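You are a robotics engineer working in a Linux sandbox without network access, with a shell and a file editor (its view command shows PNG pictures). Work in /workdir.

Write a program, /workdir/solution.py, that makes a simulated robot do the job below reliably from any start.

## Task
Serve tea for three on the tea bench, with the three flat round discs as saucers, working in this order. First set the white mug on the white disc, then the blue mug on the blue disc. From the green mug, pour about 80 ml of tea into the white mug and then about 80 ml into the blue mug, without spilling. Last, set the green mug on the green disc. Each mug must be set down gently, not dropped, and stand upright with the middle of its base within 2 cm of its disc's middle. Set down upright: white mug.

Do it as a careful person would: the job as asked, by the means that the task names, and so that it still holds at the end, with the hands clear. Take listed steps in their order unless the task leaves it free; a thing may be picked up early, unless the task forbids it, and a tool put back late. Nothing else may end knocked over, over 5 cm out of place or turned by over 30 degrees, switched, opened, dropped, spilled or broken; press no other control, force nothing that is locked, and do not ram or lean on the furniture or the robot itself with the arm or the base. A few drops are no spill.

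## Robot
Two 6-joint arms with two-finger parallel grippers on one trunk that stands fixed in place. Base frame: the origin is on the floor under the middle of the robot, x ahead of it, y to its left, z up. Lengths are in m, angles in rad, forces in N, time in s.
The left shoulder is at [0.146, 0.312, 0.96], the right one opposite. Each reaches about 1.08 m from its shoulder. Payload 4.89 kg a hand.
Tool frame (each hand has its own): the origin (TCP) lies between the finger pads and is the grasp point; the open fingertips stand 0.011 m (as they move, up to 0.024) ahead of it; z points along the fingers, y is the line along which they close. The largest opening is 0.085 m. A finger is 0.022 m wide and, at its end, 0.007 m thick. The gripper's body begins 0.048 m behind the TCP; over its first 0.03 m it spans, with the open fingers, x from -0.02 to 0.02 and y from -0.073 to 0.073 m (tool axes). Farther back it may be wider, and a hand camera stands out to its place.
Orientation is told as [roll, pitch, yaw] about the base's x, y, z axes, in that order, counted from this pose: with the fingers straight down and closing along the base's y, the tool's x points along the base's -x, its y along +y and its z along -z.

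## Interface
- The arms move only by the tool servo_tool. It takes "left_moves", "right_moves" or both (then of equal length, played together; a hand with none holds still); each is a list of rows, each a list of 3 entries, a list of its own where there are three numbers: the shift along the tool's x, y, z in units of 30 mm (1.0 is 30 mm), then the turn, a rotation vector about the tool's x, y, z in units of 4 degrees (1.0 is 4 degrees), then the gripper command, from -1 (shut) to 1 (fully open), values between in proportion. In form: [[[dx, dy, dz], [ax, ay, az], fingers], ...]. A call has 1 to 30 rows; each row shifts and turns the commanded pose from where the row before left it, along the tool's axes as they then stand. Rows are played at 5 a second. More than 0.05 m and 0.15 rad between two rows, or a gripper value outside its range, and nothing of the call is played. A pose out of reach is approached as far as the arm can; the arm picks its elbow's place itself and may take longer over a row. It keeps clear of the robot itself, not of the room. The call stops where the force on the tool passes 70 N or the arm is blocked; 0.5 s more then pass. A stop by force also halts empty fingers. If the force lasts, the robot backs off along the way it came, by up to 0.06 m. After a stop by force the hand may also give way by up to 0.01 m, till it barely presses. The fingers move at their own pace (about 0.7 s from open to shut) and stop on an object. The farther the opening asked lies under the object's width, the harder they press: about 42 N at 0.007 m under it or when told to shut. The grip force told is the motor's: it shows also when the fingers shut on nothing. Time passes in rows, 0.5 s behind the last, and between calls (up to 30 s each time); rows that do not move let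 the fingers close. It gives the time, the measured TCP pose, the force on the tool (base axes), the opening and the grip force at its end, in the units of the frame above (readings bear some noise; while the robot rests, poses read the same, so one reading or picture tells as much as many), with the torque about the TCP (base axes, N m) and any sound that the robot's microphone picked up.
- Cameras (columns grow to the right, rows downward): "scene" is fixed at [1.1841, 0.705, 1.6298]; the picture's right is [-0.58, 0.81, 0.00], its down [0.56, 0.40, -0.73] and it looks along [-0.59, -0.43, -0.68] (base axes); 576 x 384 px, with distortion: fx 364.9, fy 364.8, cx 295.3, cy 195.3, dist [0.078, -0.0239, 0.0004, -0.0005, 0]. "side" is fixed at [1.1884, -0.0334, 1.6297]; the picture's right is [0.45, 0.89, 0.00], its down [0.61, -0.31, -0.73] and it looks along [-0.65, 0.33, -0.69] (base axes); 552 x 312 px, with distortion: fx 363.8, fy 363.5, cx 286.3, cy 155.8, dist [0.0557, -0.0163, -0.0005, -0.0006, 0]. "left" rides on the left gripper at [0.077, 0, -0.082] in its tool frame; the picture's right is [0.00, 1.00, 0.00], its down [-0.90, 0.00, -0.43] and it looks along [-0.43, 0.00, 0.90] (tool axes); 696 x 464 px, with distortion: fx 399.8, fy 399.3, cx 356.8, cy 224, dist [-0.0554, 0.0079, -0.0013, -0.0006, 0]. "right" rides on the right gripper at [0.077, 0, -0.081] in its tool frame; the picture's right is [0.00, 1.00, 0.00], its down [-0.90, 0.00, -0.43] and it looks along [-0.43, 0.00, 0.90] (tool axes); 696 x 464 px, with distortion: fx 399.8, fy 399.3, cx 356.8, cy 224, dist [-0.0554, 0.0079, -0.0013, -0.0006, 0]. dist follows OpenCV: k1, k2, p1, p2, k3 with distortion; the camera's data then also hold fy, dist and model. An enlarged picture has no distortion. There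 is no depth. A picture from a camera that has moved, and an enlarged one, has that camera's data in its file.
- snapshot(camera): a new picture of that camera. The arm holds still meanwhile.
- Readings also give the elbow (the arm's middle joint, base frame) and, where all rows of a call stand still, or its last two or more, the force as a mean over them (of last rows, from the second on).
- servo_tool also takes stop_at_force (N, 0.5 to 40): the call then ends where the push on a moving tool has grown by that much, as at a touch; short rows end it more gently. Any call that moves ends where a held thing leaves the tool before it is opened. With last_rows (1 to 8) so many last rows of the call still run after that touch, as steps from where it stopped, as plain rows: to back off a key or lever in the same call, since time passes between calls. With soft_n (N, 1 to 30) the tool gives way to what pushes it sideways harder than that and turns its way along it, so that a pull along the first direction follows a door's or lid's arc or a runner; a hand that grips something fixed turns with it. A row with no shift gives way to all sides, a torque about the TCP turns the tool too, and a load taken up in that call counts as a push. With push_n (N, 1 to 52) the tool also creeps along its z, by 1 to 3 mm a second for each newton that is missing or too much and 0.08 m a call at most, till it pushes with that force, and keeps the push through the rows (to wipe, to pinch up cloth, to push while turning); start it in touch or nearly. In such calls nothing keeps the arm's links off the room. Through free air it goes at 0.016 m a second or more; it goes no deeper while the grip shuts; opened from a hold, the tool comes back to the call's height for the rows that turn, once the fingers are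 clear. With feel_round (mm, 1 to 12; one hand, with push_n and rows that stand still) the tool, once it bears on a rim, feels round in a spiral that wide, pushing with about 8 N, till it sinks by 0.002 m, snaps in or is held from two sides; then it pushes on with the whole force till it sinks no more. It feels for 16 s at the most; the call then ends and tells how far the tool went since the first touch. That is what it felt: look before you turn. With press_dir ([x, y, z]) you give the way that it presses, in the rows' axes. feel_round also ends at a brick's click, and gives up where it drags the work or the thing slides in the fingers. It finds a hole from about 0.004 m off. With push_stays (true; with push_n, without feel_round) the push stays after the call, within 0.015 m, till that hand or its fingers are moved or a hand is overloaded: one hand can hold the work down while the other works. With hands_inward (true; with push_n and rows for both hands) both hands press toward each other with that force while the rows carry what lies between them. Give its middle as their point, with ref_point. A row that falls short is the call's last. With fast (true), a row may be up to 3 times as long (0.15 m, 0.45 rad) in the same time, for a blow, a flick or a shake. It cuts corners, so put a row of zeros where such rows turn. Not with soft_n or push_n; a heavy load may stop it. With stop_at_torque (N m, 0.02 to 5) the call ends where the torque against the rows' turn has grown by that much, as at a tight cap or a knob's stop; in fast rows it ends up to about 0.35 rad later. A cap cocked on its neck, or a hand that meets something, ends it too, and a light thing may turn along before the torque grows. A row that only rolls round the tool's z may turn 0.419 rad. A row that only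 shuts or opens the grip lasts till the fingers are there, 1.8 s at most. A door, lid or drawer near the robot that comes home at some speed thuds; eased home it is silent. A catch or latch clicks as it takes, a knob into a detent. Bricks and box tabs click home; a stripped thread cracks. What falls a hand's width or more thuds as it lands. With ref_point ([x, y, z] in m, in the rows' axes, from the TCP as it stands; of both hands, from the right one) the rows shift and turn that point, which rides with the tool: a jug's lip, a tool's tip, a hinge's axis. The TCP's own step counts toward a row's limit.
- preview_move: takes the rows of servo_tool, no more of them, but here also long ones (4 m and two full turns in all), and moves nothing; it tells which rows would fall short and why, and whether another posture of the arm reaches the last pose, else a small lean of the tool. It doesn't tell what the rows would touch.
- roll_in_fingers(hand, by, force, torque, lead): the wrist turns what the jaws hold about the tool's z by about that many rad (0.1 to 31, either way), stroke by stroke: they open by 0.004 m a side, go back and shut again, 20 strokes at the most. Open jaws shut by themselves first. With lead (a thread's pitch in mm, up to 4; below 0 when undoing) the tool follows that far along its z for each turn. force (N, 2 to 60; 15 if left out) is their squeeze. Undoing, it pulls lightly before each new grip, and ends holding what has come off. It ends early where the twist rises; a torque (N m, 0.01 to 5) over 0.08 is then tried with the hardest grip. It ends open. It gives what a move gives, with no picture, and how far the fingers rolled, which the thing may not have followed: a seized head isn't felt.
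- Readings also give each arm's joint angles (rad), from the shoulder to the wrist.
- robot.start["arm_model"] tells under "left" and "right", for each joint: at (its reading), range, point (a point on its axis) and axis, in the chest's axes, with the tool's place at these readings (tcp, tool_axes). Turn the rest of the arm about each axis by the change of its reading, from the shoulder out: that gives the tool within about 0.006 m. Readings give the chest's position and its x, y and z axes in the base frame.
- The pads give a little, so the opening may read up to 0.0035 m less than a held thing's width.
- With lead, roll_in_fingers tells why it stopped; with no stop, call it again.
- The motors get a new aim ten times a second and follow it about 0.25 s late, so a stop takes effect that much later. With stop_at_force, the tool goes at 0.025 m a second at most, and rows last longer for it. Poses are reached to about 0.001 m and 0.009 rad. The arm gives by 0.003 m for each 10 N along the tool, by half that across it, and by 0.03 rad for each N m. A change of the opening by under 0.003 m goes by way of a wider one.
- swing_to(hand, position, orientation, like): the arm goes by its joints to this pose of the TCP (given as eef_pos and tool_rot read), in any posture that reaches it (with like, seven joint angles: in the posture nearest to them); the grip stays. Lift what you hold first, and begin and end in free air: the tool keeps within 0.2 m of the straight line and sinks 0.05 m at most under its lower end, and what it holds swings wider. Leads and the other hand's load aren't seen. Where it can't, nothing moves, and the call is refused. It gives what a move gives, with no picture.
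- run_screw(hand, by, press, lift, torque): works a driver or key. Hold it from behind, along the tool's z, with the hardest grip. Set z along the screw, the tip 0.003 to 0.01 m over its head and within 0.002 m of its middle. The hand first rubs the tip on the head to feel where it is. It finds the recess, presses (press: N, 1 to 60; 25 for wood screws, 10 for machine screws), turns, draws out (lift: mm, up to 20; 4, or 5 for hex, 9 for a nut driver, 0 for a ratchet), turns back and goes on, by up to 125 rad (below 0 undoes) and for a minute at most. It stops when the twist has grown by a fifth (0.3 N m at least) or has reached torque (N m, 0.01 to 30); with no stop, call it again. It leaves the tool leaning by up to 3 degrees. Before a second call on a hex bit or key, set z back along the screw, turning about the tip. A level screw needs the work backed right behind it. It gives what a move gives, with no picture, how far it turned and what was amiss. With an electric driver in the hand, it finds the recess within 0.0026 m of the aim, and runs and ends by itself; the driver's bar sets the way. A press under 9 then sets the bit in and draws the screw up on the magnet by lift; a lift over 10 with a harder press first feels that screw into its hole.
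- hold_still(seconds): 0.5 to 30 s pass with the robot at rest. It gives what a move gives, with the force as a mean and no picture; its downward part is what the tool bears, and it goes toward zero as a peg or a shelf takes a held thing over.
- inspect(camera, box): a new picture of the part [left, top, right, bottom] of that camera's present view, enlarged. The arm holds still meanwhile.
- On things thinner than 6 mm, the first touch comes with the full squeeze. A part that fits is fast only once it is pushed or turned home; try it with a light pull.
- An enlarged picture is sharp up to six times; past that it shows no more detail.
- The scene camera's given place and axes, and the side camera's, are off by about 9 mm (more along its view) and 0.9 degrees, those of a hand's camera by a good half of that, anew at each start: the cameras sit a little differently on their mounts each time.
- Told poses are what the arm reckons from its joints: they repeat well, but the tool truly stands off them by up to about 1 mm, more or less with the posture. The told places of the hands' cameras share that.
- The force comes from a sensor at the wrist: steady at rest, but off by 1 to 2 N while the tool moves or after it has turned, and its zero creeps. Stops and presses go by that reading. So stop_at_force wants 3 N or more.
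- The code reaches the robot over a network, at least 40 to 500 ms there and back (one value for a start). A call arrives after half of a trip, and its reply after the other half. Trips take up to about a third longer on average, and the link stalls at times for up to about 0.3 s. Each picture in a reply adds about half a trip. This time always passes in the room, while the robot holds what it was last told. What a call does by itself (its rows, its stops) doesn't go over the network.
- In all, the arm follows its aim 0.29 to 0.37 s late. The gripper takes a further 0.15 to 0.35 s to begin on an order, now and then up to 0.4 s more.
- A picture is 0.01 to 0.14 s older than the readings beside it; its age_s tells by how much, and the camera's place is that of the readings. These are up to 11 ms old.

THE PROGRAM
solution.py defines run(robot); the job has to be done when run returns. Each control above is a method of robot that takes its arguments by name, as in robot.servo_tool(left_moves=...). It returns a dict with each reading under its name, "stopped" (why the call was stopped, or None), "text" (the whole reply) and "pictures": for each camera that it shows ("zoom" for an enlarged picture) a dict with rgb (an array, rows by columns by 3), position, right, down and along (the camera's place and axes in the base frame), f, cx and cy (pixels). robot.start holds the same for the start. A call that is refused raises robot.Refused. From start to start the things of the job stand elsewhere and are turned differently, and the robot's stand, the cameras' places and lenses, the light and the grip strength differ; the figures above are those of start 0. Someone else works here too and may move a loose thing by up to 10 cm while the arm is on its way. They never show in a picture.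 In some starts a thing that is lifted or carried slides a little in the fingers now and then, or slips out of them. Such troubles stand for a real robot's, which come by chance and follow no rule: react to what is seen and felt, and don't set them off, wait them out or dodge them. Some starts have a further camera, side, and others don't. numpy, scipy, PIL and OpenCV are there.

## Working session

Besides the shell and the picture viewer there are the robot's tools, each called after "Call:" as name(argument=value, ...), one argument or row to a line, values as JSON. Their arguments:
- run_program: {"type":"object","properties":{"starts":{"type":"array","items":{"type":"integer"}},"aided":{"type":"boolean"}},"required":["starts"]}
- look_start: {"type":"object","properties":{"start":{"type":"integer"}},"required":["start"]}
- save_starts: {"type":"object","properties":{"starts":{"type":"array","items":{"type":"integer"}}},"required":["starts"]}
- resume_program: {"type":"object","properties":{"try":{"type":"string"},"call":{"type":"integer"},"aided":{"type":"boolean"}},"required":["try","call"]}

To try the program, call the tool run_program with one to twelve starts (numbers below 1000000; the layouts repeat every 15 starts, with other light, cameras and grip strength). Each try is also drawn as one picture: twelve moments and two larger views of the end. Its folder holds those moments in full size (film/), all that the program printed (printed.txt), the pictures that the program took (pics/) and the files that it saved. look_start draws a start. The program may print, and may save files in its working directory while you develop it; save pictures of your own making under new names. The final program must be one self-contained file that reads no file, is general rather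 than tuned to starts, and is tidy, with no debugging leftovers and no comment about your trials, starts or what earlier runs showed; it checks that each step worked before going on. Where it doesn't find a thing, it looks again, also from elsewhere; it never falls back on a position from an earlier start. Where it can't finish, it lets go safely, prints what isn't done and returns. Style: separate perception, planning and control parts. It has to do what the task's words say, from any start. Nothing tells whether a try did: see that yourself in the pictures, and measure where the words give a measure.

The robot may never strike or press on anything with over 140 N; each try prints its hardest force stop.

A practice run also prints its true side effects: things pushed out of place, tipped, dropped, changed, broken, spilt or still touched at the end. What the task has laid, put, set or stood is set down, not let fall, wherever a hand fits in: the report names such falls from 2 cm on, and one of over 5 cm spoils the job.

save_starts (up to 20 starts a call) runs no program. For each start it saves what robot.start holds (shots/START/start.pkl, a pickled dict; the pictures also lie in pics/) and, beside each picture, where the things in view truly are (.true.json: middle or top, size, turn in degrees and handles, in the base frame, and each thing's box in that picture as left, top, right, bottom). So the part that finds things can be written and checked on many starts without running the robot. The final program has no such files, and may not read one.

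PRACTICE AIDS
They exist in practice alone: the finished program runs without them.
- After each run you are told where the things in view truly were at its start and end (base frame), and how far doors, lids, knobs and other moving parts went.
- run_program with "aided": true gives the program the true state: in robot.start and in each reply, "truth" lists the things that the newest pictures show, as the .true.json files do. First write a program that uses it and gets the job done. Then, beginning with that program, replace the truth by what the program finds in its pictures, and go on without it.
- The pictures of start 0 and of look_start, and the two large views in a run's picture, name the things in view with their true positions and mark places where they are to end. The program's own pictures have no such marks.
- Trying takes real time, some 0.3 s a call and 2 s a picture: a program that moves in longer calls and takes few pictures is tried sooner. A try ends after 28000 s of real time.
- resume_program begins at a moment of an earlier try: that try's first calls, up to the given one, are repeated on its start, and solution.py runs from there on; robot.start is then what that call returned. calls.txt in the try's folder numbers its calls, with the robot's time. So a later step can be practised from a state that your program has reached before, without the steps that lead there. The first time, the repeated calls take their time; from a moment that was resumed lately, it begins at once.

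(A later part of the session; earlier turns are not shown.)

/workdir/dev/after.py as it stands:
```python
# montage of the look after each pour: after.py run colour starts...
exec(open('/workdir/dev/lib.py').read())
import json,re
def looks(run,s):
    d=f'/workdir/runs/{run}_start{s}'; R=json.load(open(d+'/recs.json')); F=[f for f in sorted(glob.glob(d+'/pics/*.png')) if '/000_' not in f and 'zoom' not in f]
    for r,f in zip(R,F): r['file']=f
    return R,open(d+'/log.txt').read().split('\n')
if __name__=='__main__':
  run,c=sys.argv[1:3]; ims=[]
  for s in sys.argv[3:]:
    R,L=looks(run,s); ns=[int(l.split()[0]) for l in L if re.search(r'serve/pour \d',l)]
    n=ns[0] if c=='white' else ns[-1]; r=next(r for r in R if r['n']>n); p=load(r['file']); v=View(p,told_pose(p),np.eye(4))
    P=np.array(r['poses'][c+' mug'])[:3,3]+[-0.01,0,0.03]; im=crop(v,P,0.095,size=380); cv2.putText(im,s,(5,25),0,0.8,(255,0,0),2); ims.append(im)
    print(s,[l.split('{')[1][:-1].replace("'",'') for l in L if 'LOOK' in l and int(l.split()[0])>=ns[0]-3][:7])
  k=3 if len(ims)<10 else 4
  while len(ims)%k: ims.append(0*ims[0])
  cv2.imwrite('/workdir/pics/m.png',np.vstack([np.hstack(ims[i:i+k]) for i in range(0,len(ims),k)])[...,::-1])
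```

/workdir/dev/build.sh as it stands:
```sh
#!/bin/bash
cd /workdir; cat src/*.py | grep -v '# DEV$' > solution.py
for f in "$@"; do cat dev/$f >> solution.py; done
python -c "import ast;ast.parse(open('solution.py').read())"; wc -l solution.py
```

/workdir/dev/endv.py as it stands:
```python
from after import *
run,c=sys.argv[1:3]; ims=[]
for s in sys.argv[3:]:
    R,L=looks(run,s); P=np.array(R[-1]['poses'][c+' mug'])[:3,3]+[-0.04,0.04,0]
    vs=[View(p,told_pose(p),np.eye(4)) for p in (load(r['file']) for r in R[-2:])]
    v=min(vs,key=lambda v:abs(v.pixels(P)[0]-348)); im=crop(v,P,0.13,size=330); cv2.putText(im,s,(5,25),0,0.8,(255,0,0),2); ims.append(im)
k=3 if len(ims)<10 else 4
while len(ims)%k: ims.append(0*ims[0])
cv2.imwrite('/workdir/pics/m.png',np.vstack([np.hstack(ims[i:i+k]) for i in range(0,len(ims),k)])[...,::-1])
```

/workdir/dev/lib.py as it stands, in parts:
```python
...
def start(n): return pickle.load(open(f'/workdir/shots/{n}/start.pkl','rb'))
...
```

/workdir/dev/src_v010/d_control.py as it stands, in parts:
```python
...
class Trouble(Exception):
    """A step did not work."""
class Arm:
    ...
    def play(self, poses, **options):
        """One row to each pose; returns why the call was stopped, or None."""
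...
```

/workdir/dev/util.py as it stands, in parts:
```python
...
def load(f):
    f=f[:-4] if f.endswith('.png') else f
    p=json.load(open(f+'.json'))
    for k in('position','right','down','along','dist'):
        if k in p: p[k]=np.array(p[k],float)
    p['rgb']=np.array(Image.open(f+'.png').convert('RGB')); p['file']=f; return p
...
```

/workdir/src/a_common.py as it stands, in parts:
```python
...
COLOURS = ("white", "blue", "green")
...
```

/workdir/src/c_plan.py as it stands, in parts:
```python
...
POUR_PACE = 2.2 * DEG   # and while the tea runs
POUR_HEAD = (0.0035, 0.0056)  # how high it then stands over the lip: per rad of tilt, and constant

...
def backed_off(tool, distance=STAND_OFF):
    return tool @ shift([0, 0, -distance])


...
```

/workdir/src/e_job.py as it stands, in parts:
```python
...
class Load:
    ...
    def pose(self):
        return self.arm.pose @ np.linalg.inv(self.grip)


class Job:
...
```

View /workdir/runs/013_start34/film.png

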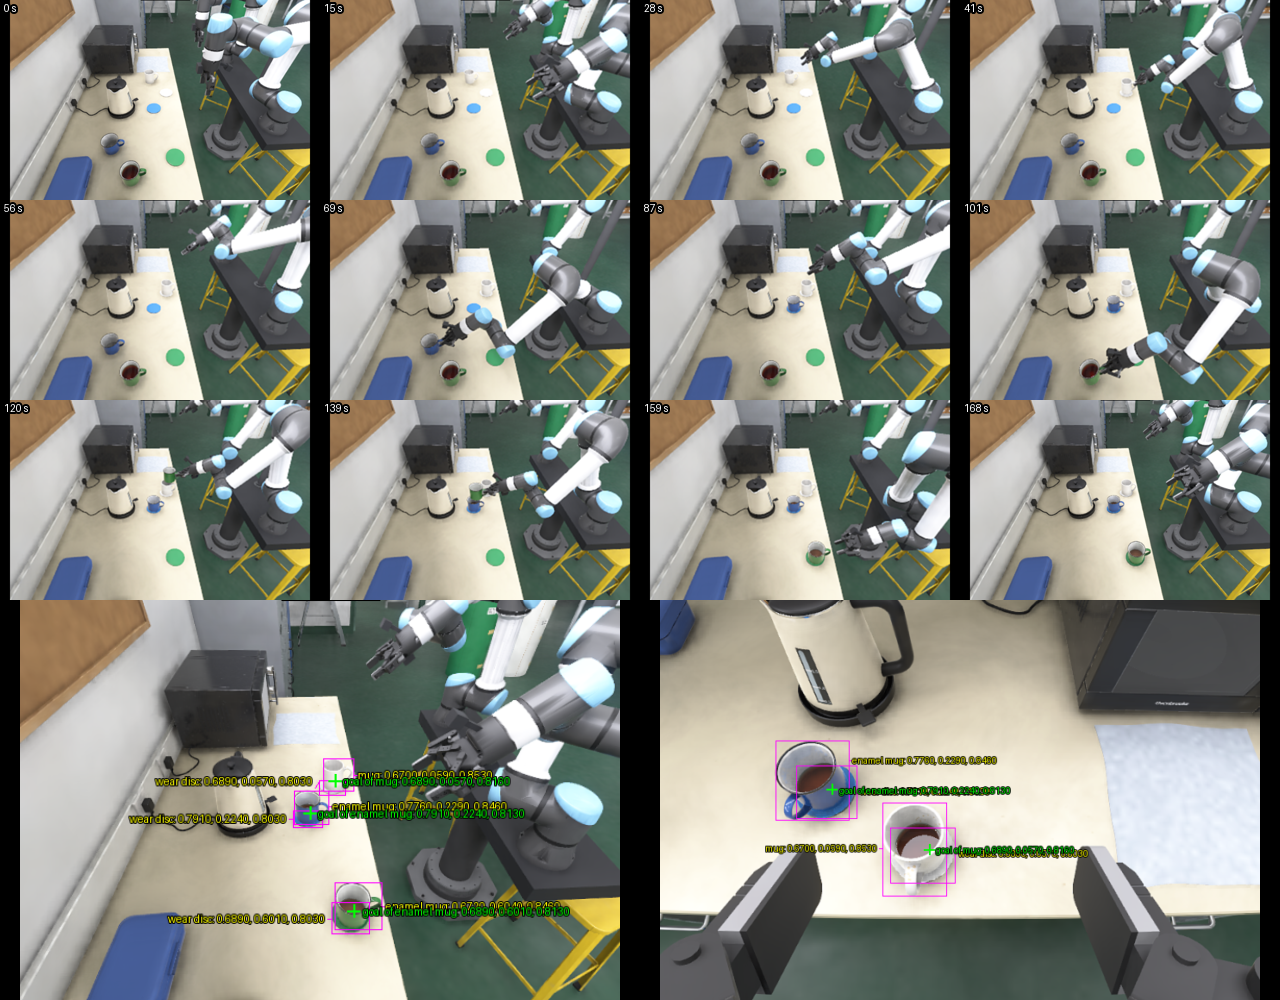

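```bash
cd /workdir; for s in 32 34; do grep -n "" runs/013_start$s/log.txt | awk '/serve\/take\/open_to/{p=1} p' | grep -v LOOK | cut -d: -f2- | cut -c1-150 | head -20; echo; done; cd dev; python after.py 013 white 20 21 22 23 24 25 26 27 28 29 32 34 | cut -c1-250; cp ../pics/m.png ../pics/m1.png; python endv.py 013 blue 20 21 22 23 24 25 26 27 28 29 32 34
```

```text
47 86.3 left serve/take/open_to 1 [0.7539, 0.4912, 0.8693] gap 0.0128 20.6 [0.5, -1.0, 0.2] 
48 87.9 left serve/take/follow 5 [0.7537, 0.491, 0.8882] gap 0.0128 20.7 [1.3, -0.2, -3.9] 
49 87.9   HELD green [ 0.8 -0.1  0.9] [0.2 0.7 0.2] tea 221.7
50 94.7 left serve/carry/follow 29 [0.6933, 0.0393, 0.9991] gap 0.0128 20.9 [0.4, 0.7, -3.2] 
51 94.7   HELD green [ 0.1 -0.1  1.3] [0.2 4.3 0.2] tea 220.7
52 98.6 left serve/pour/follow 15 [0.591, -0.0227, 1.0238] gap 0.0128 21.1 [0.6, 0.4, -4.1] 
53 98.6   HELD green [-0.1 -0.1  1.2] [0.3 6.9 0.3] tea 0
54 104.1 left serve/pour 23 [0.6038, -0.0348, 1.0014] gap 0.0128 21.2 [0.5, 0.4, -2.3] 
56 108.0 left serve/follow 8 [0.696, 0.0383, 0.9992] gap 0.0128 20.6 [0.5, -0.5, -1.2] 
57 108.0   HELD green [ 0.1 -0.1  1. ] [0.2 8.2 0.2] tea 141.2
58 111.6 left serve/carry/follow 13 [0.5149, 0.1316, 0.9832] gap 0.0128 20.4 [1.4, 0.3, -2.3] 
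59 111.6   HELD green [ 0.5 -0.1  0.6] [0.1 7.8 0.1] tea 140.3
60 116.4 left serve/pour/follow 18 [0.5568, 0.2412, 1.0089] gap 0.0128 20.7 [2.3, 1.7, -3.1] 
61 116.4   HELD green [-0.4 -0.   1.1] [0.2 8.7 0.2] tea 0
62 123.0 left serve/pour 28 [0.562, 0.2389, 0.9867] gap 0.0128 20.9 [0.2, 0.4, -1.5] 
64 126.8 left serve/follow 8 [0.5133, 0.1319, 0.9843] gap 0.0128 21.1 [0.8, 0.9, -1.6] 
65 126.8   HELD green [ 0.3 -0.1  0.4] [0.1 8.4 0.1] tea 55.1
66 133.5 left place/bring_over/carry/follow 28 [0.5707, 0.5931, 0.8868] gap 0.0128 21.1 [0.4, 0.0, -2.2] 
67 133.5   HELD green [-0.8 -0.1  1.2] [0.2 9.2 0.2] tea 57.9
68 135.0 left place/set_down/follow 3 [0.5706, 0.593, 0.8864] gap 0.0128 21.1 [0.0, 0.1, -2.0] 

48 98.8 left serve/take/open_to 1 [0.84, 0.6886, 0.8696] gap 0.0129 23.7 [0.3, -1.2, 0.2] 
49 100.7 left serve/take/follow 5 [0.8389, 0.6899, 0.8876] gap 0.0129 23.9 [0.4, -0.1, -4.2] 
50 100.7   HELD green [-0.3 -0.2 -0.6] [0.3 0.7 0.2] tea 221.7
51 105.5 left serve/carry/follow 17 [0.7728, 0.486, 0.9879] gap 0.0129 23.8 [0.2, -0.1, -3.9] 
52 109.8 left serve/carry/follow 17 [0.6852, 0.195, 0.9996] gap 0.0129 23.9 [0.3, 0.3, -4.5] 
53 109.8   HELD green [-1.2 -0.3 -0. ] [0.5 5.  0.4] tea 221.7
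54 114.2 left serve/pour/follow 15 [0.5945, 0.1159, 1.0241] gap 0.0129 23.4 [0.1, -0.3, -4.5] 
55 114.2   HELD green [-1.4 -0.3  0.1] [0.4 7.9 0.3] tea 0
56 120.3 left serve/pour 23 [0.6092, 0.1058, 1.0018] gap 0.0129 24.1 [0.6, -0.2, -2.4] 
58 124.6 left serve/follow 8 [0.6854, 0.194, 0.9992] gap 0.0129 24.6 [0.2, -1.1, -2.8] 
59 124.6   HELD green [-1.1 -0.3 -0.4] [0.3 9.3 0.2] tea 138.4
60 127.1 left serve/carry/follow 5 [0.6793, 0.1478, 0.9839] gap 0.0129 23.9 [0.6, -0.2, -3.4] 
61 127.1   HELD green [-1.1 -0.4 -0.6] [0.4 9.4 0.3] tea 137.4
62 132.3 left serve/pour/follow 18 [0.7005, 0.2633, 1.0074] gap 0.0129 23.5 [-0.2, -0.4, -3.8] 
63 132.3   HELD green [-1.2 -0.3 -0.2] [0.3 9.7 0.2] tea 0
64 139.4 left serve/pour 28 [0.705, 0.2611, 0.9862] gap 0.0129 23.8 [0.4, -0.3, -1.9] 
66 143.5 left serve/follow 8 [0.6776, 0.148, 0.9837] gap 0.0129 23.5 [0.1, -0.3, -2.1] 
67 143.5   HELD green [-1.4 -0.3 -0.7] [0.4 9.9 0.4] tea 50.5
68 150.8 left place/bring_over/carry/follow 28 [0.6156, 0.6057, 0.8867] gap 0.0129 24.4 [-0.2, -0.5, -2.0] 
69 150.8   HELD green [-1.7 -0.3 -0.3] [ 0.4 10.1  0.4] tea 51.4

20 ['green: 220.7', '', 'white: 78.7, green: 142.2', 'green: 142.2', '', 'blue: 83.9, green: 61.6', 'green: 60.6']
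21 ['green: 220.7', '', 'green: 143.1, white: 79.4', 'green: 143.1', '', 'blue: 81.1, green: 66.2', 'green: 62.5']
22 ['green: 220.7', '', 'white: 79.4, green: 141.2', 'green: 142.2', '', 'blue: 82.0, green: 61.6', 'green: 61.6']
23 ['green: 221.7', '', 'white: 77.1, green: 141.2', 'green: 139.3', '', 'blue: 83.9, green: 56.9', 'green: 56.0']
24 ['green: 220.7', '', 'green: 141.2, white: 74.9', 'green: 141.2, white: 81.7', '', 'blue: 84.8, green: 58.8, white: 81.7', 'green: 59.7']
25 ['green: 219.7', '', 'green: 141.2, white: 77.9', 'green: 141.2, white: 80.9', '', 'blue: 83.0, green: 58.8, white: 80.2', 'green: 59.7']
26 ['green: 219.7', '', 'green: 137.4, white: 79.4', 'green: 136.5', '', 'blue: 83.9, green: 52.3', 'green: 53.2']
27 ['green: 220.7', '', 'green: 143.1, white: 77.9', 'green: 142.2', '', 'blue: 83.9, green: 63.4', 'green: 62.5']
28 ['green: 220.7', '', 'green: 142.2, white: 77.9', 'green: 141.2', '', 'blue: 81.1, green: 57.9', 'green: 59.7']
29 ['green: 220.7', '', 'green: 140.3, white: 79.4', 'green: 140.3', '', 'blue: 85.7, green: 57.9', 'green: 56.9']
32 ['green: 220.7', '', 'green: 141.2, white: 83.2', 'green: 140.3', '', 'blue: 85.7, green: 55.1', 'green: 57.9']
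34 ['green: 221.7', '', 'green: 138.4, white: 81.7', 'green: 137.4, white: 76.4', '', 'blue: 87.6, green: 50.5, white: 76.4', 'green: 51.4']
```

View /workdir/pics/m1.png

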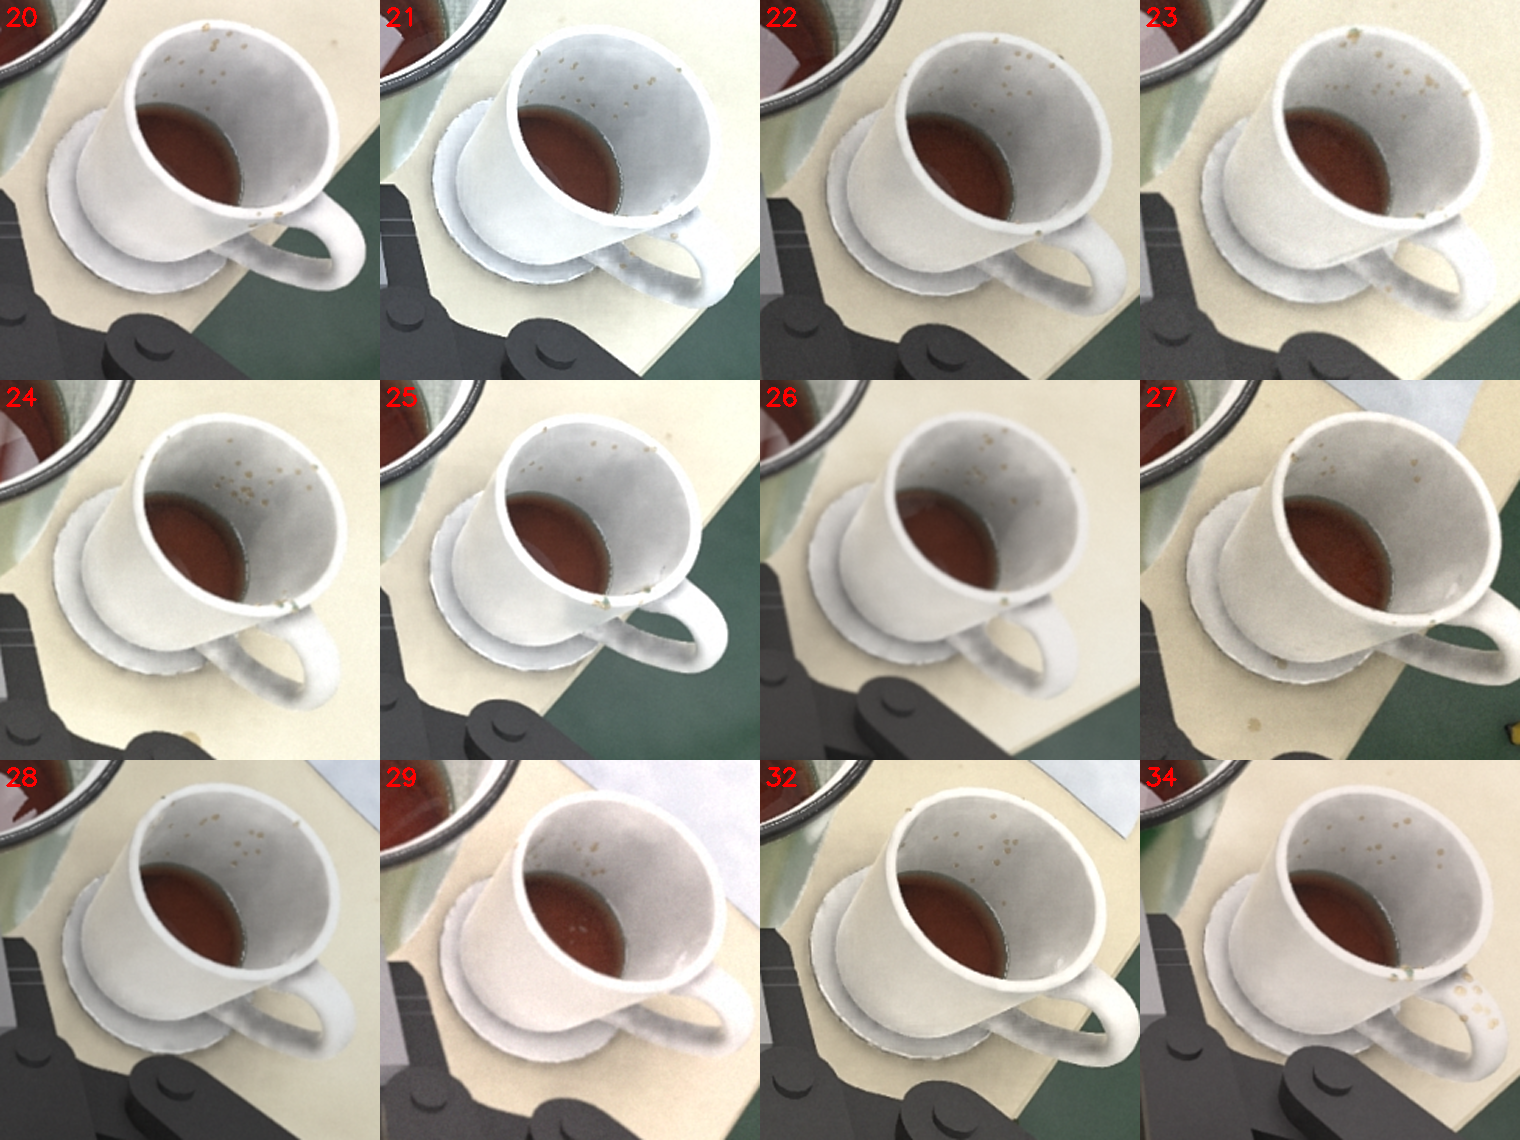

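View /workdir/pics/m.png

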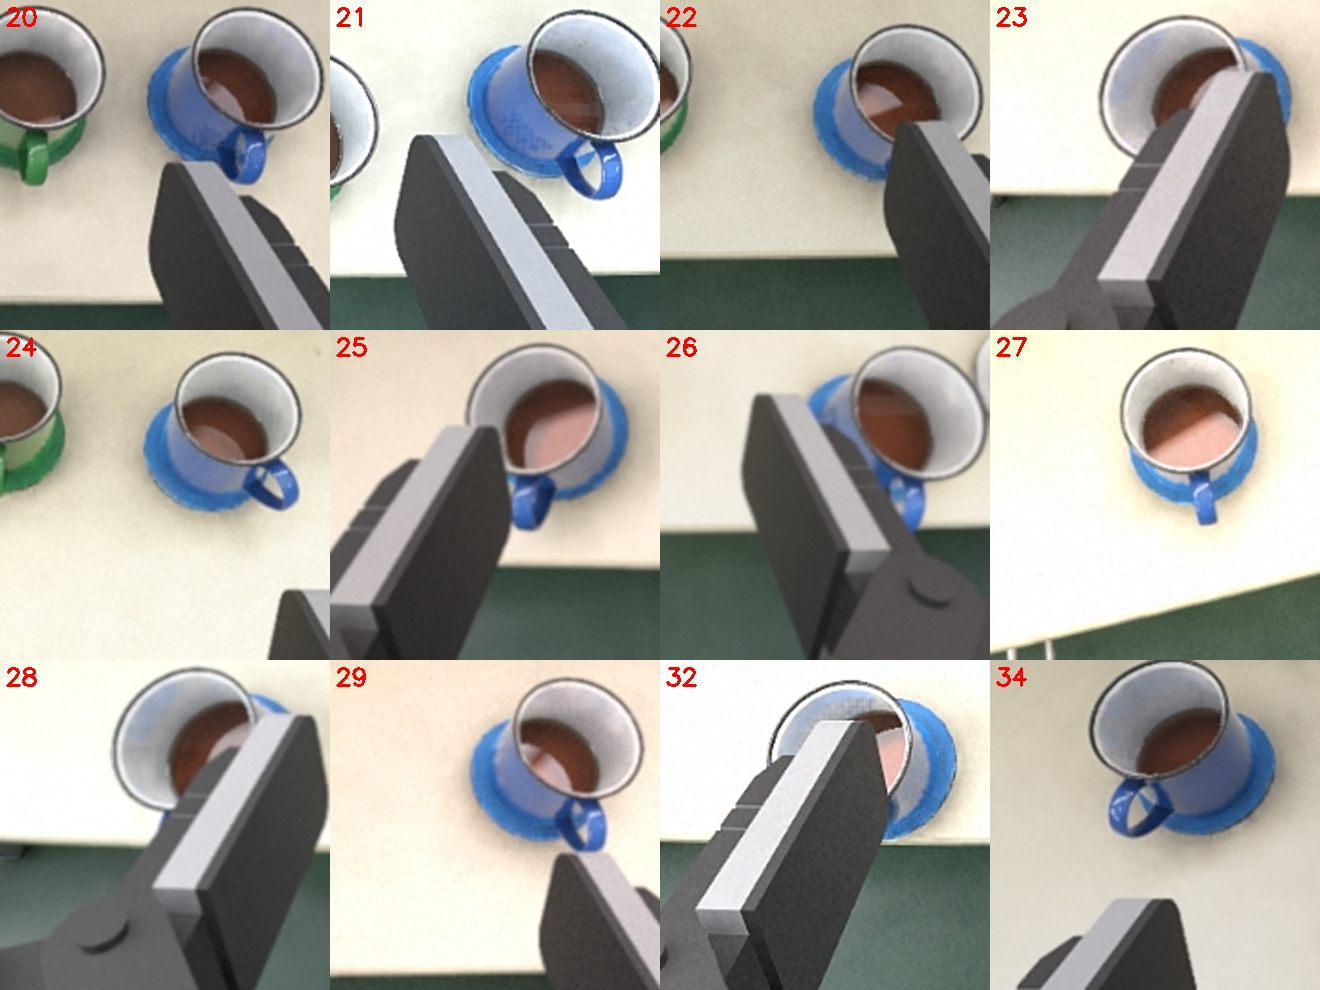

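```bash
cd /workdir; cat dev/ids.py; head -20 dev/x2.py; cat > dev/x3.py <<'EOF'

import pickle
_carry,_check,_init=Job.carry,Job.check_hold,Job.__init__
def init(self,robot):
    _init(self,robot); self.k=int(round(abs(robot.start['left_eef_pos'][0])*1e4))%3; self.slipped=set(); self.checks=0
    print('variant',self.k)
    self.attempts={'white':(1,3,2)[self.k],'blue':(3,2,1)[self.k],'green':(0,1,0)[self.k]}
def carry(self,goal):
    L=self.load; arm=L.arm
    if L.colour in self.slipped: return _carry(self,goal)
    self.slipped.add(L.colour); play=arm.play
    def cut(poses,**o):
        del arm.play
        low=[p for p in poses[:len(poses)*2//3]]; n=next((i for i,p in enumerate(low) if p[2,3]>arm.pose[2,3]+0.008),len(low))
        if n: play(low[:n])
        arm.opening=0.03; play([arm.pose]*2)
        if (self.k+COLOURS.index(L.colour))%2: play([backed_off(arm.pose,0.03)])
        arm.opening=0; play([arm.pose]); print('slip',L.colour,'gap',arm.gap)
        return 'the held thing left the tool'
    arm.play=cut; _carry(self,goal)
def check(self):
    self.checks+=1
    if self.checks==(4,7,6)[self.k]: raise Trouble('forced slide')
    _check(self)
Job.carry,Job.check_hold,Job.__init__=carry,check,init
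EOF
sed -i 's/^POUR_HEAD = (0.0035, 0.0056) /POUR_HEAD = (0.0021, 0.0071) /' src/c_plan.py; grep -n POUR_HEAD src/c_plan.py; dev/build.sh spy.py x3.py; python - <<'EOF'
import pickle
for n in range(20):
    s=pickle.load(open(f'shots/{n}/start.pkl','rb')); print(n,int(round(abs(s['left_eef_pos'][0])*1e4))%3,end='; ')
EOF
```

```text
IDS={0: [0.3709, 0.4946, 1.1885], 1: [0.4586, 0.4177, 1.2268], 2: [0.5527, 0.4283, 1.1525], 3: [0.5995, 0.3738, 1.1741], 4: [0.5238, 0.4581, 1.1736], 5: [0.5335, 0.4101, 1.2282], 6: [0.4921, 0.2688, 1.1943], 7: [0.3548, 0.4883, 1.189], 8: [0.4912, 0.5698, 1.222], 9: [0.5008, 0.431, 1.1501], 10: [0.5856, 0.4031, 1.1819], 11: [0.4386, 0.3493, 1.2192], 12: [0.5213, 0.3143, 1.14], 13: [0.5062, 0.4497, 1.1568], 14: [0.5301, 0.3794, 1.217], 15: [0.4045, 0.4581, 1.1703], 16: [0.5457, 0.4865, 1.1565], 17: [0.5153, 0.4486, 1.1661], 18: [0.4819, 0.2866, 1.2225], 19: [0.4613, 0.4561, 1.1585]}
def start_id(robot): return min(IDS,key=lambda n:np.linalg.norm(np.subtract(IDS[n],robot.start["left_eef_pos"])))
def weir(held,tilts):
    dt=0.02; HH=np.linspace(0,0.018,7); c=np.interp(np.arange(0,len(tilts)*0.2,dt),np.arange(len(tilts))*0.2,tilts); t=tilts[0]; v=held
    for x in c:
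        t+=(x-t)*dt/0.1
        if t>0.5: v-=1e6*0.62*max(0,np.interp(v,[tea_kept(t,h) for h in HH],HH)-0.001)**2/np.sin(t)**2*dt
    return v
def rows_for(held,first,pace,ahead,new,most):
    on=tilt_keeping(held,False); corners=[on-8*DEG,on+(10 if first>3 else 7.5)*DEG,most]
    marks=np.r_[0,np.cumsum(np.diff(corners)/(first*DEG,pace*DEG))]
    rising=np.interp(np.arange(marks[-1],-1,-1)[::-1],marks,corners)
    if new:
        falling=np.r_[np.arange(most-7.5*DEG,3*DEG,-7.5*DEG),2*DEG,0]; dry=np.interp(range(len(falling)),(0,1,2),(ahead+.005,.023,.028))
    else:
        falling=most*(1-np.cumsum([3,4,4,4,4,4,4,4,4,3,2])/40); dry=np.interp(range(len(falling)),(0,3),(ahead,0.022))
    return [(t,ahead) for t in rising]+list(zip(falling,dry))
SW={1:(3,1.9,4,0),2:(3,1.9,4,1),3:(6,1.9,4,1),4:(6,1.9,4,1),5:(6,2.8,1,1),6:(6,2.8,1,1),8:(4,4,-2,1),10:(8,2.2,3,1),11:(6,1.4,7,1),16:(6,4,-2,1)}
def run(robot):
    n=start_id(robot); R=Spy(robot); job=Job(R); sc=job.scene; film=n not in SW; c='blue' if film else 'white'
    job.search(sc.missing()); job.served={c:0.0}
    if film:
13:POUR_HEAD = (0.0021, 0.0071)  # how high it then stands over the lip: per rad of tilt, and constant
269:    return np.interp(millilitres, [tea_kept(tilt, flowing * np.polyval(POUR_HEAD, tilt)) for tilt in tilts], tilts)
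1378 solution.py
0 1; 1 2; 2 1; 3 1; 4 0; 5 1; 6 1; 7 2; 8 1; 9 1; 10 0; 11 0; 12 2; 13 1; 14 0; 15 1; 16 0; 17 2; 18 1; 19 2; 
```

Call:
run_program(
  starts=[4,13,14,17,18,19],
  aided=true,
)

```text
start 4: the program ran to its end; ended at 268 s after 157 calls; force stops 0; side effects: none; picture: runs/014_start4/film.png
truly, at the start (base frame, m): mug middle [0.797, -0.105, 0.847], turned 180.0 degrees; wear disc middle [0.689, 0.057, 0.803], turned 9.0 degrees; enamel mug middle [1.013, 0.522, 0.84], turned 180.0 degrees; wear disc middle [0.791, 0.224, 0.803], turned 173.0 degrees; enamel mug middle [0.896, 0.689, 0.84], turned 180.0 degrees; wear disc middle [0.689, 0.601, 0.803], turned 140.0 degrees
truly, at the end (base frame, m): mug middle [0.671, 0.056, 0.853], turned 180.0 degrees; wear disc middle [0.689, 0.057, 0.803], turned 9.0 degrees; enamel mug middle [0.777, 0.228, 0.846], turned 163.0 degrees; wear disc middle [0.791, 0.224, 0.803], turned 173.0 degrees; enamel mug middle [0.676, 0.6, 0.846], turned 178.0 degrees; wear disc middle [0.689, 0.601, 0.803], turned 140.0 degrees
truly, parts that move: kettle switch turns from 0 (shut) to 14 (open) degrees: 0 at the start, 0 to 0 on the way, 0 at the end; microwave door turns from 0 (shut) to 100 (open) degrees: 0 at the start, 0 to 0 on the way, 0 at the end; kettle lid turns from 0 (shut) to 82 (open) degrees: -0 at the start, -0 to -0 on the way, -0 at the end; tea things drawer slides from 0 (shut) to 429 (open) mm: 0 at the start, 0 to 0 on the way, 0 at the end; lunch box lid turns from 0 (shut) to 105 (open) degrees: -0 at the start, -0 to -0 on the way, -0 at the end; spoons drawer slides from 0 (shut) to 429 (open) mm: 0 at the start, 0 to 0 on the way, 0 at the end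; tea towels drawer slides from 0 (shut) to 429 (open) mm: -0 at the start, -0 to -0 on the way, -0 at the end
variant 0
slip white gap 0.0144
Trying again, as the left arm stopped: the held thing left the tool.
slip blue gap 0.0
Trying again, as the left arm stopped: the held thing left the tool.
slip green gap 0.0127
Trying again, as the left arm stopped: the held thing left the tool.
Trying again, as forced slide.
Served: the white mug holds about 79 ml.
Served: the blue mug holds about 86 ml.

start 13: the program ran to its end; ended at 1277 s after 445 calls; force stops 0; side effects: none; picture: runs/014_start13/film.png
truly, at the start (base frame, m): mug middle [0.941, -0.01, 0.847], turned 180.0 degrees; wear disc middle [0.77, -0.044, 0.803], turned -63.0 degrees; enamel mug middle [0.831, 0.274, 0.84], turned 180.0 degrees; wear disc middle [0.646, 0.246, 0.803], turned 33.0 degrees; enamel mug middle [0.813, 0.652, 0.84], turned 180.0 degrees; wear disc middle [0.677, 0.68, 0.803], turned -136.0 degrees
truly, at the end (base frame, m): mug middle [0.822, -0.066, 0.853], turned 178.0 degrees; wear disc middle [0.77, -0.044, 0.803], turned -63.0 degrees; enamel mug middle [0.831, 0.274, 0.84], turned 180.0 degrees; wear disc middle [0.646, 0.246, 0.803], turned 33.0 degrees; enamel mug middle [0.813, 0.652, 0.84], turned 180.0 degrees; wear disc middle [0.677, 0.68, 0.803], turned -136.0 degrees; microwave door middle [0.968, -0.344, 0.941], turned to 0.0 degrees (shut 0.0, open 100.0); kettle switch middle [0.914, 0.212, 0.838], turned to 0.0 degrees (shut 0.0, open 14.0); kettle lid middle [1.011, 0.264, 1.015], turned to -0.0 degrees (shut 0.0, open 82.0); tea towel middle [0.781, -0.351, 0.801], its own corners [[0.625, -0.193, 0.801], [0.623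, -0.495, 0.801], [0.927, -0.504, 0.801], [0.929, -0.201, 0.801]], 100% lying open
truly, parts that move: kettle switch turns from 0 (shut) to 14 (open) degrees: 0 at the start, 0 to 0 on the way, 0 at the end; kettle lid turns from 0 (shut) to 82 (open) degrees: -0 at the start, -0 to -0 on the way, -0 at the end; microwave door turns from 0 (shut) to 100 (open) degrees: 0 at the start, 0 to 0 on the way, 0 at the end; tea things drawer slides from 0 (shut) to 429 (open) mm: 0 at the start, 0 to 0 on the way, 0 at the end; microwave turntable turns from 0 (shut) to 90 (open) degrees: 0 at the start, 0 to 0 on the way, 0 at the end
the left arm stopped: the held thing left the tool.
Trying again, as the white mug is not seen where it was.
Trying again, as the white mug is not seen where it was.
Trying again, as the white mug is not seen where it was.
Trying again, as the white mug is not seen where it was.
Trying again, as the white mug is not seen where it was.
Trying again, as the white mug is not seen where it was.
Trying again, as the white mug is not seen where it was.
Trying again, as the white mug is not seen where it was.
Trying again, as the white mug is not seen where it was.
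Trying again, as the white mug is not seen where it was.
Trying again, as the white mug is not seen where it was.
Trying again, as the white mug is not seen where it was.
Trying again, as the white mug is not seen where it was.
Trying again, as the white mug is not seen where it was.
Trying again, as the white mug is not seen where it was.
Trying again, as the white mug is not seen where it was.
Trying again, as the white mug is not seen where it was.
Trying again, as the white mug is not seen where it was.
Trying again, as the white mug is not seen where it was.
Trying again, as the white mug is not seen where it was.
Trying again, as the white mug is not seen where it was.
Trying again, as the white mug is not seen where it was.
Trying again, as the white mug is not seen where it was.
Trying again, as the white mug is not seen where it was.
Trying again, as the white mug is not seen where it was.
Trying again, as the white mug is not seen where it was.
Trying again, as the white mug is not seen where it was.
Trying again, as the white mug is not seen where it was.
Trying again, as the white mug is not seen where it was.
Trying again, as the white mug is not seen where it was.
Trying again, as the white mug is not seen where it was.
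Trying again, as the white mug is not seen where it was.
Trying again, as the white mug is not seen where it was.
Trying again, as the white mug is not seen where it was.
Trying again, as the white mug is not seen where it was.
Trying again, as the white mug is not seen where it was.
Trying again, as the white mug is not seen where it was.
Trying again, as the white mug is not seen where it was.
Not done: set the white mug on its disc.
Not done: set the blue mug on its disc.
Not done: pour into the white mug.
Not done: pour into the blue mug.
Not done: set the green mug on its disc.
Not as asked: the white mug holds about 0 ml.
Not as asked: the blue mug holds about 0 ml.

start 14: the program ran to its end; ended at 273 s after 156 calls; force stops 0; side effects: none; picture: runs/014_start14/film.png
truly, at the start (base frame, m): mug middle [0.9, -0.004, 0.847], turned 180.0 degrees; wear disc middle [0.707, -0.141, 0.803], turned 49.0 degrees; enamel mug middle [0.787, 0.235, 0.84], turned 180.0 degrees; wear disc middle [0.731, 0.354, 0.803], turned 1.0 degrees; enamel mug middle [0.882, 0.475, 0.84], turned 180.0 degrees; wear disc middle [0.663, 0.623, 0.803], turned 155.0 degrees
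truly, at the end (base frame, m): mug middle [0.687, -0.142, 0.853], turned -178.0 degrees; wear disc middle [0.707, -0.141, 0.803], turned 49.0 degrees; enamel mug middle [0.715, 0.35, 0.846], turned -168.0 degrees; wear disc middle [0.731, 0.354, 0.803], turned 1.0 degrees; enamel mug middle [0.649, 0.621, 0.846], turned 180.0 degrees; wear disc middle [0.663, 0.623, 0.803], turned 155.0 degrees
truly, parts that move: kettle switch turns from 0 (shut) to 14 (open) degrees: 0 at the start, 0 to 0 on the way, 0 at the end; kettle lid turns from 0 (shut) to 82 (open) degrees: -0 at the start, -0 to -0 on the way, -0 at the end; microwave door turns from 0 (shut) to 100 (open) degrees: 0 at the start, 0 to 0 on the way, 0 at the end; tea things drawer slides from 0 (shut) to 429 (open) mm: 0 at the start, 0 to 0 on the way, 0 at the end; spoons drawer slides from 0 (shut) to 429 (open) mm: 0 at the start, 0 to 0 on the way, 0 at the end; lunch box lid turns from 0 (shut) to 105 (open) degrees: -0 at the start, -0 to -0 on the way, -0 at the end; tea towels drawer slides from 0 (shut) to 429 (open) mm: -0 at the start, -0 to -0 on the way, -0 at the end
variant 0
slip white gap 0.014
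Trying again, as the right arm stopped: the held thing left the tool.
slip blue gap 0.0
Trying again, as the right arm stopped: the held thing left the tool.
slip green gap 0.0127
Trying again, as the left arm stopped: the held thing left the tool.
Trying again, as forced slide.
Served: the white mug holds about 80 ml.
Served: the blue mug holds about 80 ml.

start 17: the program ran to its end; ended at 264 s after 153 calls; force stops 0; side effects: none; picture: runs/014_start17/film.png
truly, at the start (base frame, m): mug middle [0.896, -0.041, 0.847], turned 180.0 degrees; wear disc middle [0.671, -0.097, 0.803], turned -143.0 degrees; enamel mug middle [0.864, 0.371, 0.84], turned 180.0 degrees; wear disc middle [0.64, 0.188, 0.803], turned 175.0 degrees; enamel mug middle [0.809, 0.491, 0.84], turned 180.0 degrees; wear disc middle [0.641, 0.584, 0.803], turned -36.0 degrees
truly, at the end (base frame, m): mug middle [0.654, -0.097, 0.853], turned 180.0 degrees; wear disc middle [0.671, -0.097, 0.803], turned -143.0 degrees; enamel mug middle [0.625, 0.19, 0.846], turned -179.0 degrees; wear disc middle [0.64, 0.188, 0.803], turned 175.0 degrees; enamel mug middle [0.626, 0.583, 0.846], turned 179.0 degrees; wear disc middle [0.641, 0.584, 0.803], turned -36.0 degrees
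truly, parts that move: kettle switch turns from 0 (shut) to 14 (open) degrees: 0 at the start, 0 to 0 on the way, 0 at the end; kettle lid turns from 0 (shut) to 82 (open) degrees: -0 at the start, -0 to -0 on the way, -0 at the end; microwave door turns from 0 (shut) to 100 (open) degrees: 0 at the start, 0 to 0 on the way, 0 at the end; tea things drawer slides from 0 (shut) to 429 (open) mm: 0 at the start, 0 to 0 on the way, 0 at the end; spoons drawer slides from 0 (shut) to 429 (open) mm: 0 at the start, 0 to 0 on the way, 0 at the end; tea towels drawer slides from 0 (shut) to 429 (open) mm: -0 at the start, -0 to -0 on the way, -0 at the end
variant 2
slip white gap 0.0144
Trying again, as the left arm stopped: the held thing left the tool.
slip blue gap 0.0
Trying again, as the left arm stopped: the held thing left the tool.
slip green gap 0.0127
Trying again, as the left arm stopped: the held thing left the tool.
Trying again, as forced slide.
Served: the white mug holds about 80 ml.
Served: the blue mug holds about 73 ml.

start 18: the program ran to its end; ended at 291 s after 158 calls; force stops 0; side effects: none; picture: runs/014_start18/film.png
truly, at the start (base frame, m): mug middle [1.034, -0.087, 0.847], turned 180.0 degrees; wear disc middle [0.667, 0.019, 0.803], turned 28.0 degrees; enamel mug middle [0.827, 0.153, 0.84], turned -180.0 degrees; wear disc middle [0.652, 0.235, 0.803], turned -66.0 degrees; enamel mug middle [0.647, 0.593, 0.84], turned 180.0 degrees; wear disc middle [0.65, 0.473, 0.803], turned -24.0 degrees
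truly, at the end (base frame, m): mug middle [0.649, 0.019, 0.853], turned -178.0 degrees; wear disc middle [0.667, 0.019, 0.803], turned 28.0 degrees; enamel mug middle [0.635, 0.237, 0.846], turned 177.0 degrees; wear disc middle [0.652, 0.235, 0.803], turned -66.0 degrees; enamel mug middle [0.635, 0.478, 0.846], turned 156.0 degrees; wear disc middle [0.65, 0.473, 0.803], turned -24.0 degrees
truly, parts that move: kettle switch turns from 0 (shut) to 14 (open) degrees: 0 at the start, 0 to 0 on the way, 0 at the end; kettle lid turns from 0 (shut) to 82 (open) degrees: -0 at the start, -0 to -0 on the way, -0 at the end; microwave door turns from 0 (shut) to 100 (open) degrees: 0 at the start, 0 to 0 on the way, 0 at the end; microwave turntable turns from 0 (shut) to 90 (open) degrees: 0 at the start, 0 to 0 on the way, 0 at the end; spoons drawer slides from 0 (shut) to 429 (open) mm: 0 at the start, 0 to 0 on the way, 0 at the end; tea towels drawer slides from 0 (shut) to 429 (open) mm: -0 at the start, -0 to -0 on the way, -0 at the end
variant 1
slip white gap 0.0
Trying again, as the right arm stopped: the held thing left the tool.
slip blue gap 0.0127
Trying again, as the right arm stopped: the held thing left the tool.
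Trying again, as the blue mug has moved.
Trying again, as things stand otherwise than it seemed.
slip green gap 0.0
Trying again, as the left arm stopped: the held thing left the tool.
Trying again, as forced slide.
Served: the white mug holds about 79 ml.
Served: the blue mug holds about 81 ml.

start 19: the program ran to its end; ended at 580 s after 320 calls; force stops 0; side effects: none; picture: runs/014_start19/film.png
truly, at the start (base frame, m): mug middle [0.797, -0.105, 0.847], turned 180.0 degrees; wear disc middle [0.689, 0.057, 0.803], turned 9.0 degrees; enamel mug middle [1.013, 0.522, 0.84], turned -180.0 degrees; wear disc middle [0.791, 0.224, 0.803], turned 173.0 degrees; enamel mug middle [0.896, 0.689, 0.84], turned 180.0 degrees; wear disc middle [0.689, 0.601, 0.803], turned 140.0 degrees
truly, at the end (base frame, m): mug middle [0.673, 0.058, 0.853], turned 179.0 degrees; wear disc middle [0.691, 0.058, 0.803], turned 7.0 degrees; enamel mug middle [0.777, 0.228, 0.846], turned 164.0 degrees; wear disc middle [0.791, 0.224, 0.803], turned 173.0 degrees; enamel mug middle [0.675, 0.177, 0.84], turned 158.0 degrees; wear disc middle [0.689, 0.601, 0.803], turned 140.0 degrees; kettle lid middle [1.011, 0.215, 1.015], turned to -0.0 degrees (shut 0.0, open 82.0); kettle switch middle [0.913, 0.163, 0.838], turned to 0.0 degrees (shut 0.0, open 14.0)
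truly, parts that move: kettle switch turns from 0 (shut) to 14 (open) degrees: 0 at the start, 0 to 0 on the way, 0 at the end; microwave door turns from 0 (shut) to 100 (open) degrees: 0 at the start, 0 to 0 on the way, 0 at the end; kettle lid turns from 0 (shut) to 82 (open) degrees: -0 at the start, -0 to -0 on the way, -0 at the end; tea things drawer slides from 0 (shut) to 429 (open) mm: 0 at the start, 0 to 0 on the way, 0 at the end; lunch box lid turns from 0 (shut) to 105 (open) degrees: -0 at the start, -0 to -0 on the way, -0 at the end; spoons drawer slides from 0 (shut) to 429 (open) mm: 0 at the start, 0 to 0 on the way, 0 at the end; tea towels drawer slides from 0 (shut) to 429 (open) mm: -0 at the start, -0 to -0 on the way, -0 at the end
variant 2
slip white gap 0.0151
Trying again, as the left arm stopped: the held thing left the tool.
slip blue gap 0.0
Trying again, as the left arm stopped: the held thing left the tool.
slip green gap 0.0128
Trying again, as the left arm stopped: the held thing left the tool.
Trying again, as forced slide.
Trying again, as the green mug is not seen where it was.
Trying again, as the green mug is not seen where it was.
Trying again, as the green mug is not seen where it was.
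Trying again, as the green mug is not seen where it was.
Trying again, as the green mug is not seen where it was.
Trying again, as the green mug is not seen where it was.
Trying again, as the green mug is not seen where it was.
Trying again, as the green mug is not seen where it was.
Trying again, as the green mug is not seen where it was.
Trying again, as the green mug is not seen where it was.
Trying again, as the green mug is not seen where it was.
Trying again, as the green mug is not seen where it was.
Trying again, as the green mug is not seen where it was.
Trying again, as the green mug is not seen where it was.
Trying again, as the green mug is not seen where it was.
Trying again, as the green mug is not seen where it was.
Trying again, as the green mug is not seen where it was.
Trying again, as the green mug is not seen where it was.
Trying again, as the green mug is not seen where it was.
Trying again, as the green mug is not seen where it was.
Trying again, as the green mug is not seen where it was.
Trying again, as the green mug is not seen where it was.
Trying again, as the green mug is not seen where it was.
Trying again, as the green mug is not seen where it was.
Trying again, as the green mug is not seen where it was.
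Trying again, as the green mug is not seen where it was.
Trying again, as the green mug is not seen where it was.
Trying again, as the green mug is not seen where it was.
Trying again, as the green mug is not seen where it was.
Trying again, as the green mug is not seen where it was.
Trying again, as the green mug is not seen where it was.
Trying again, as the green mug is not seen where it was.
Trying again, as the green mug is not seen where it was.
Not done: set the blue mug on its disc.
Not done: pour into the blue mug.
Not done: set the green mug on its disc.
Served: the white mug holds about 80 ml.
Not as asked: the blue mug holds about 0 ml.
```

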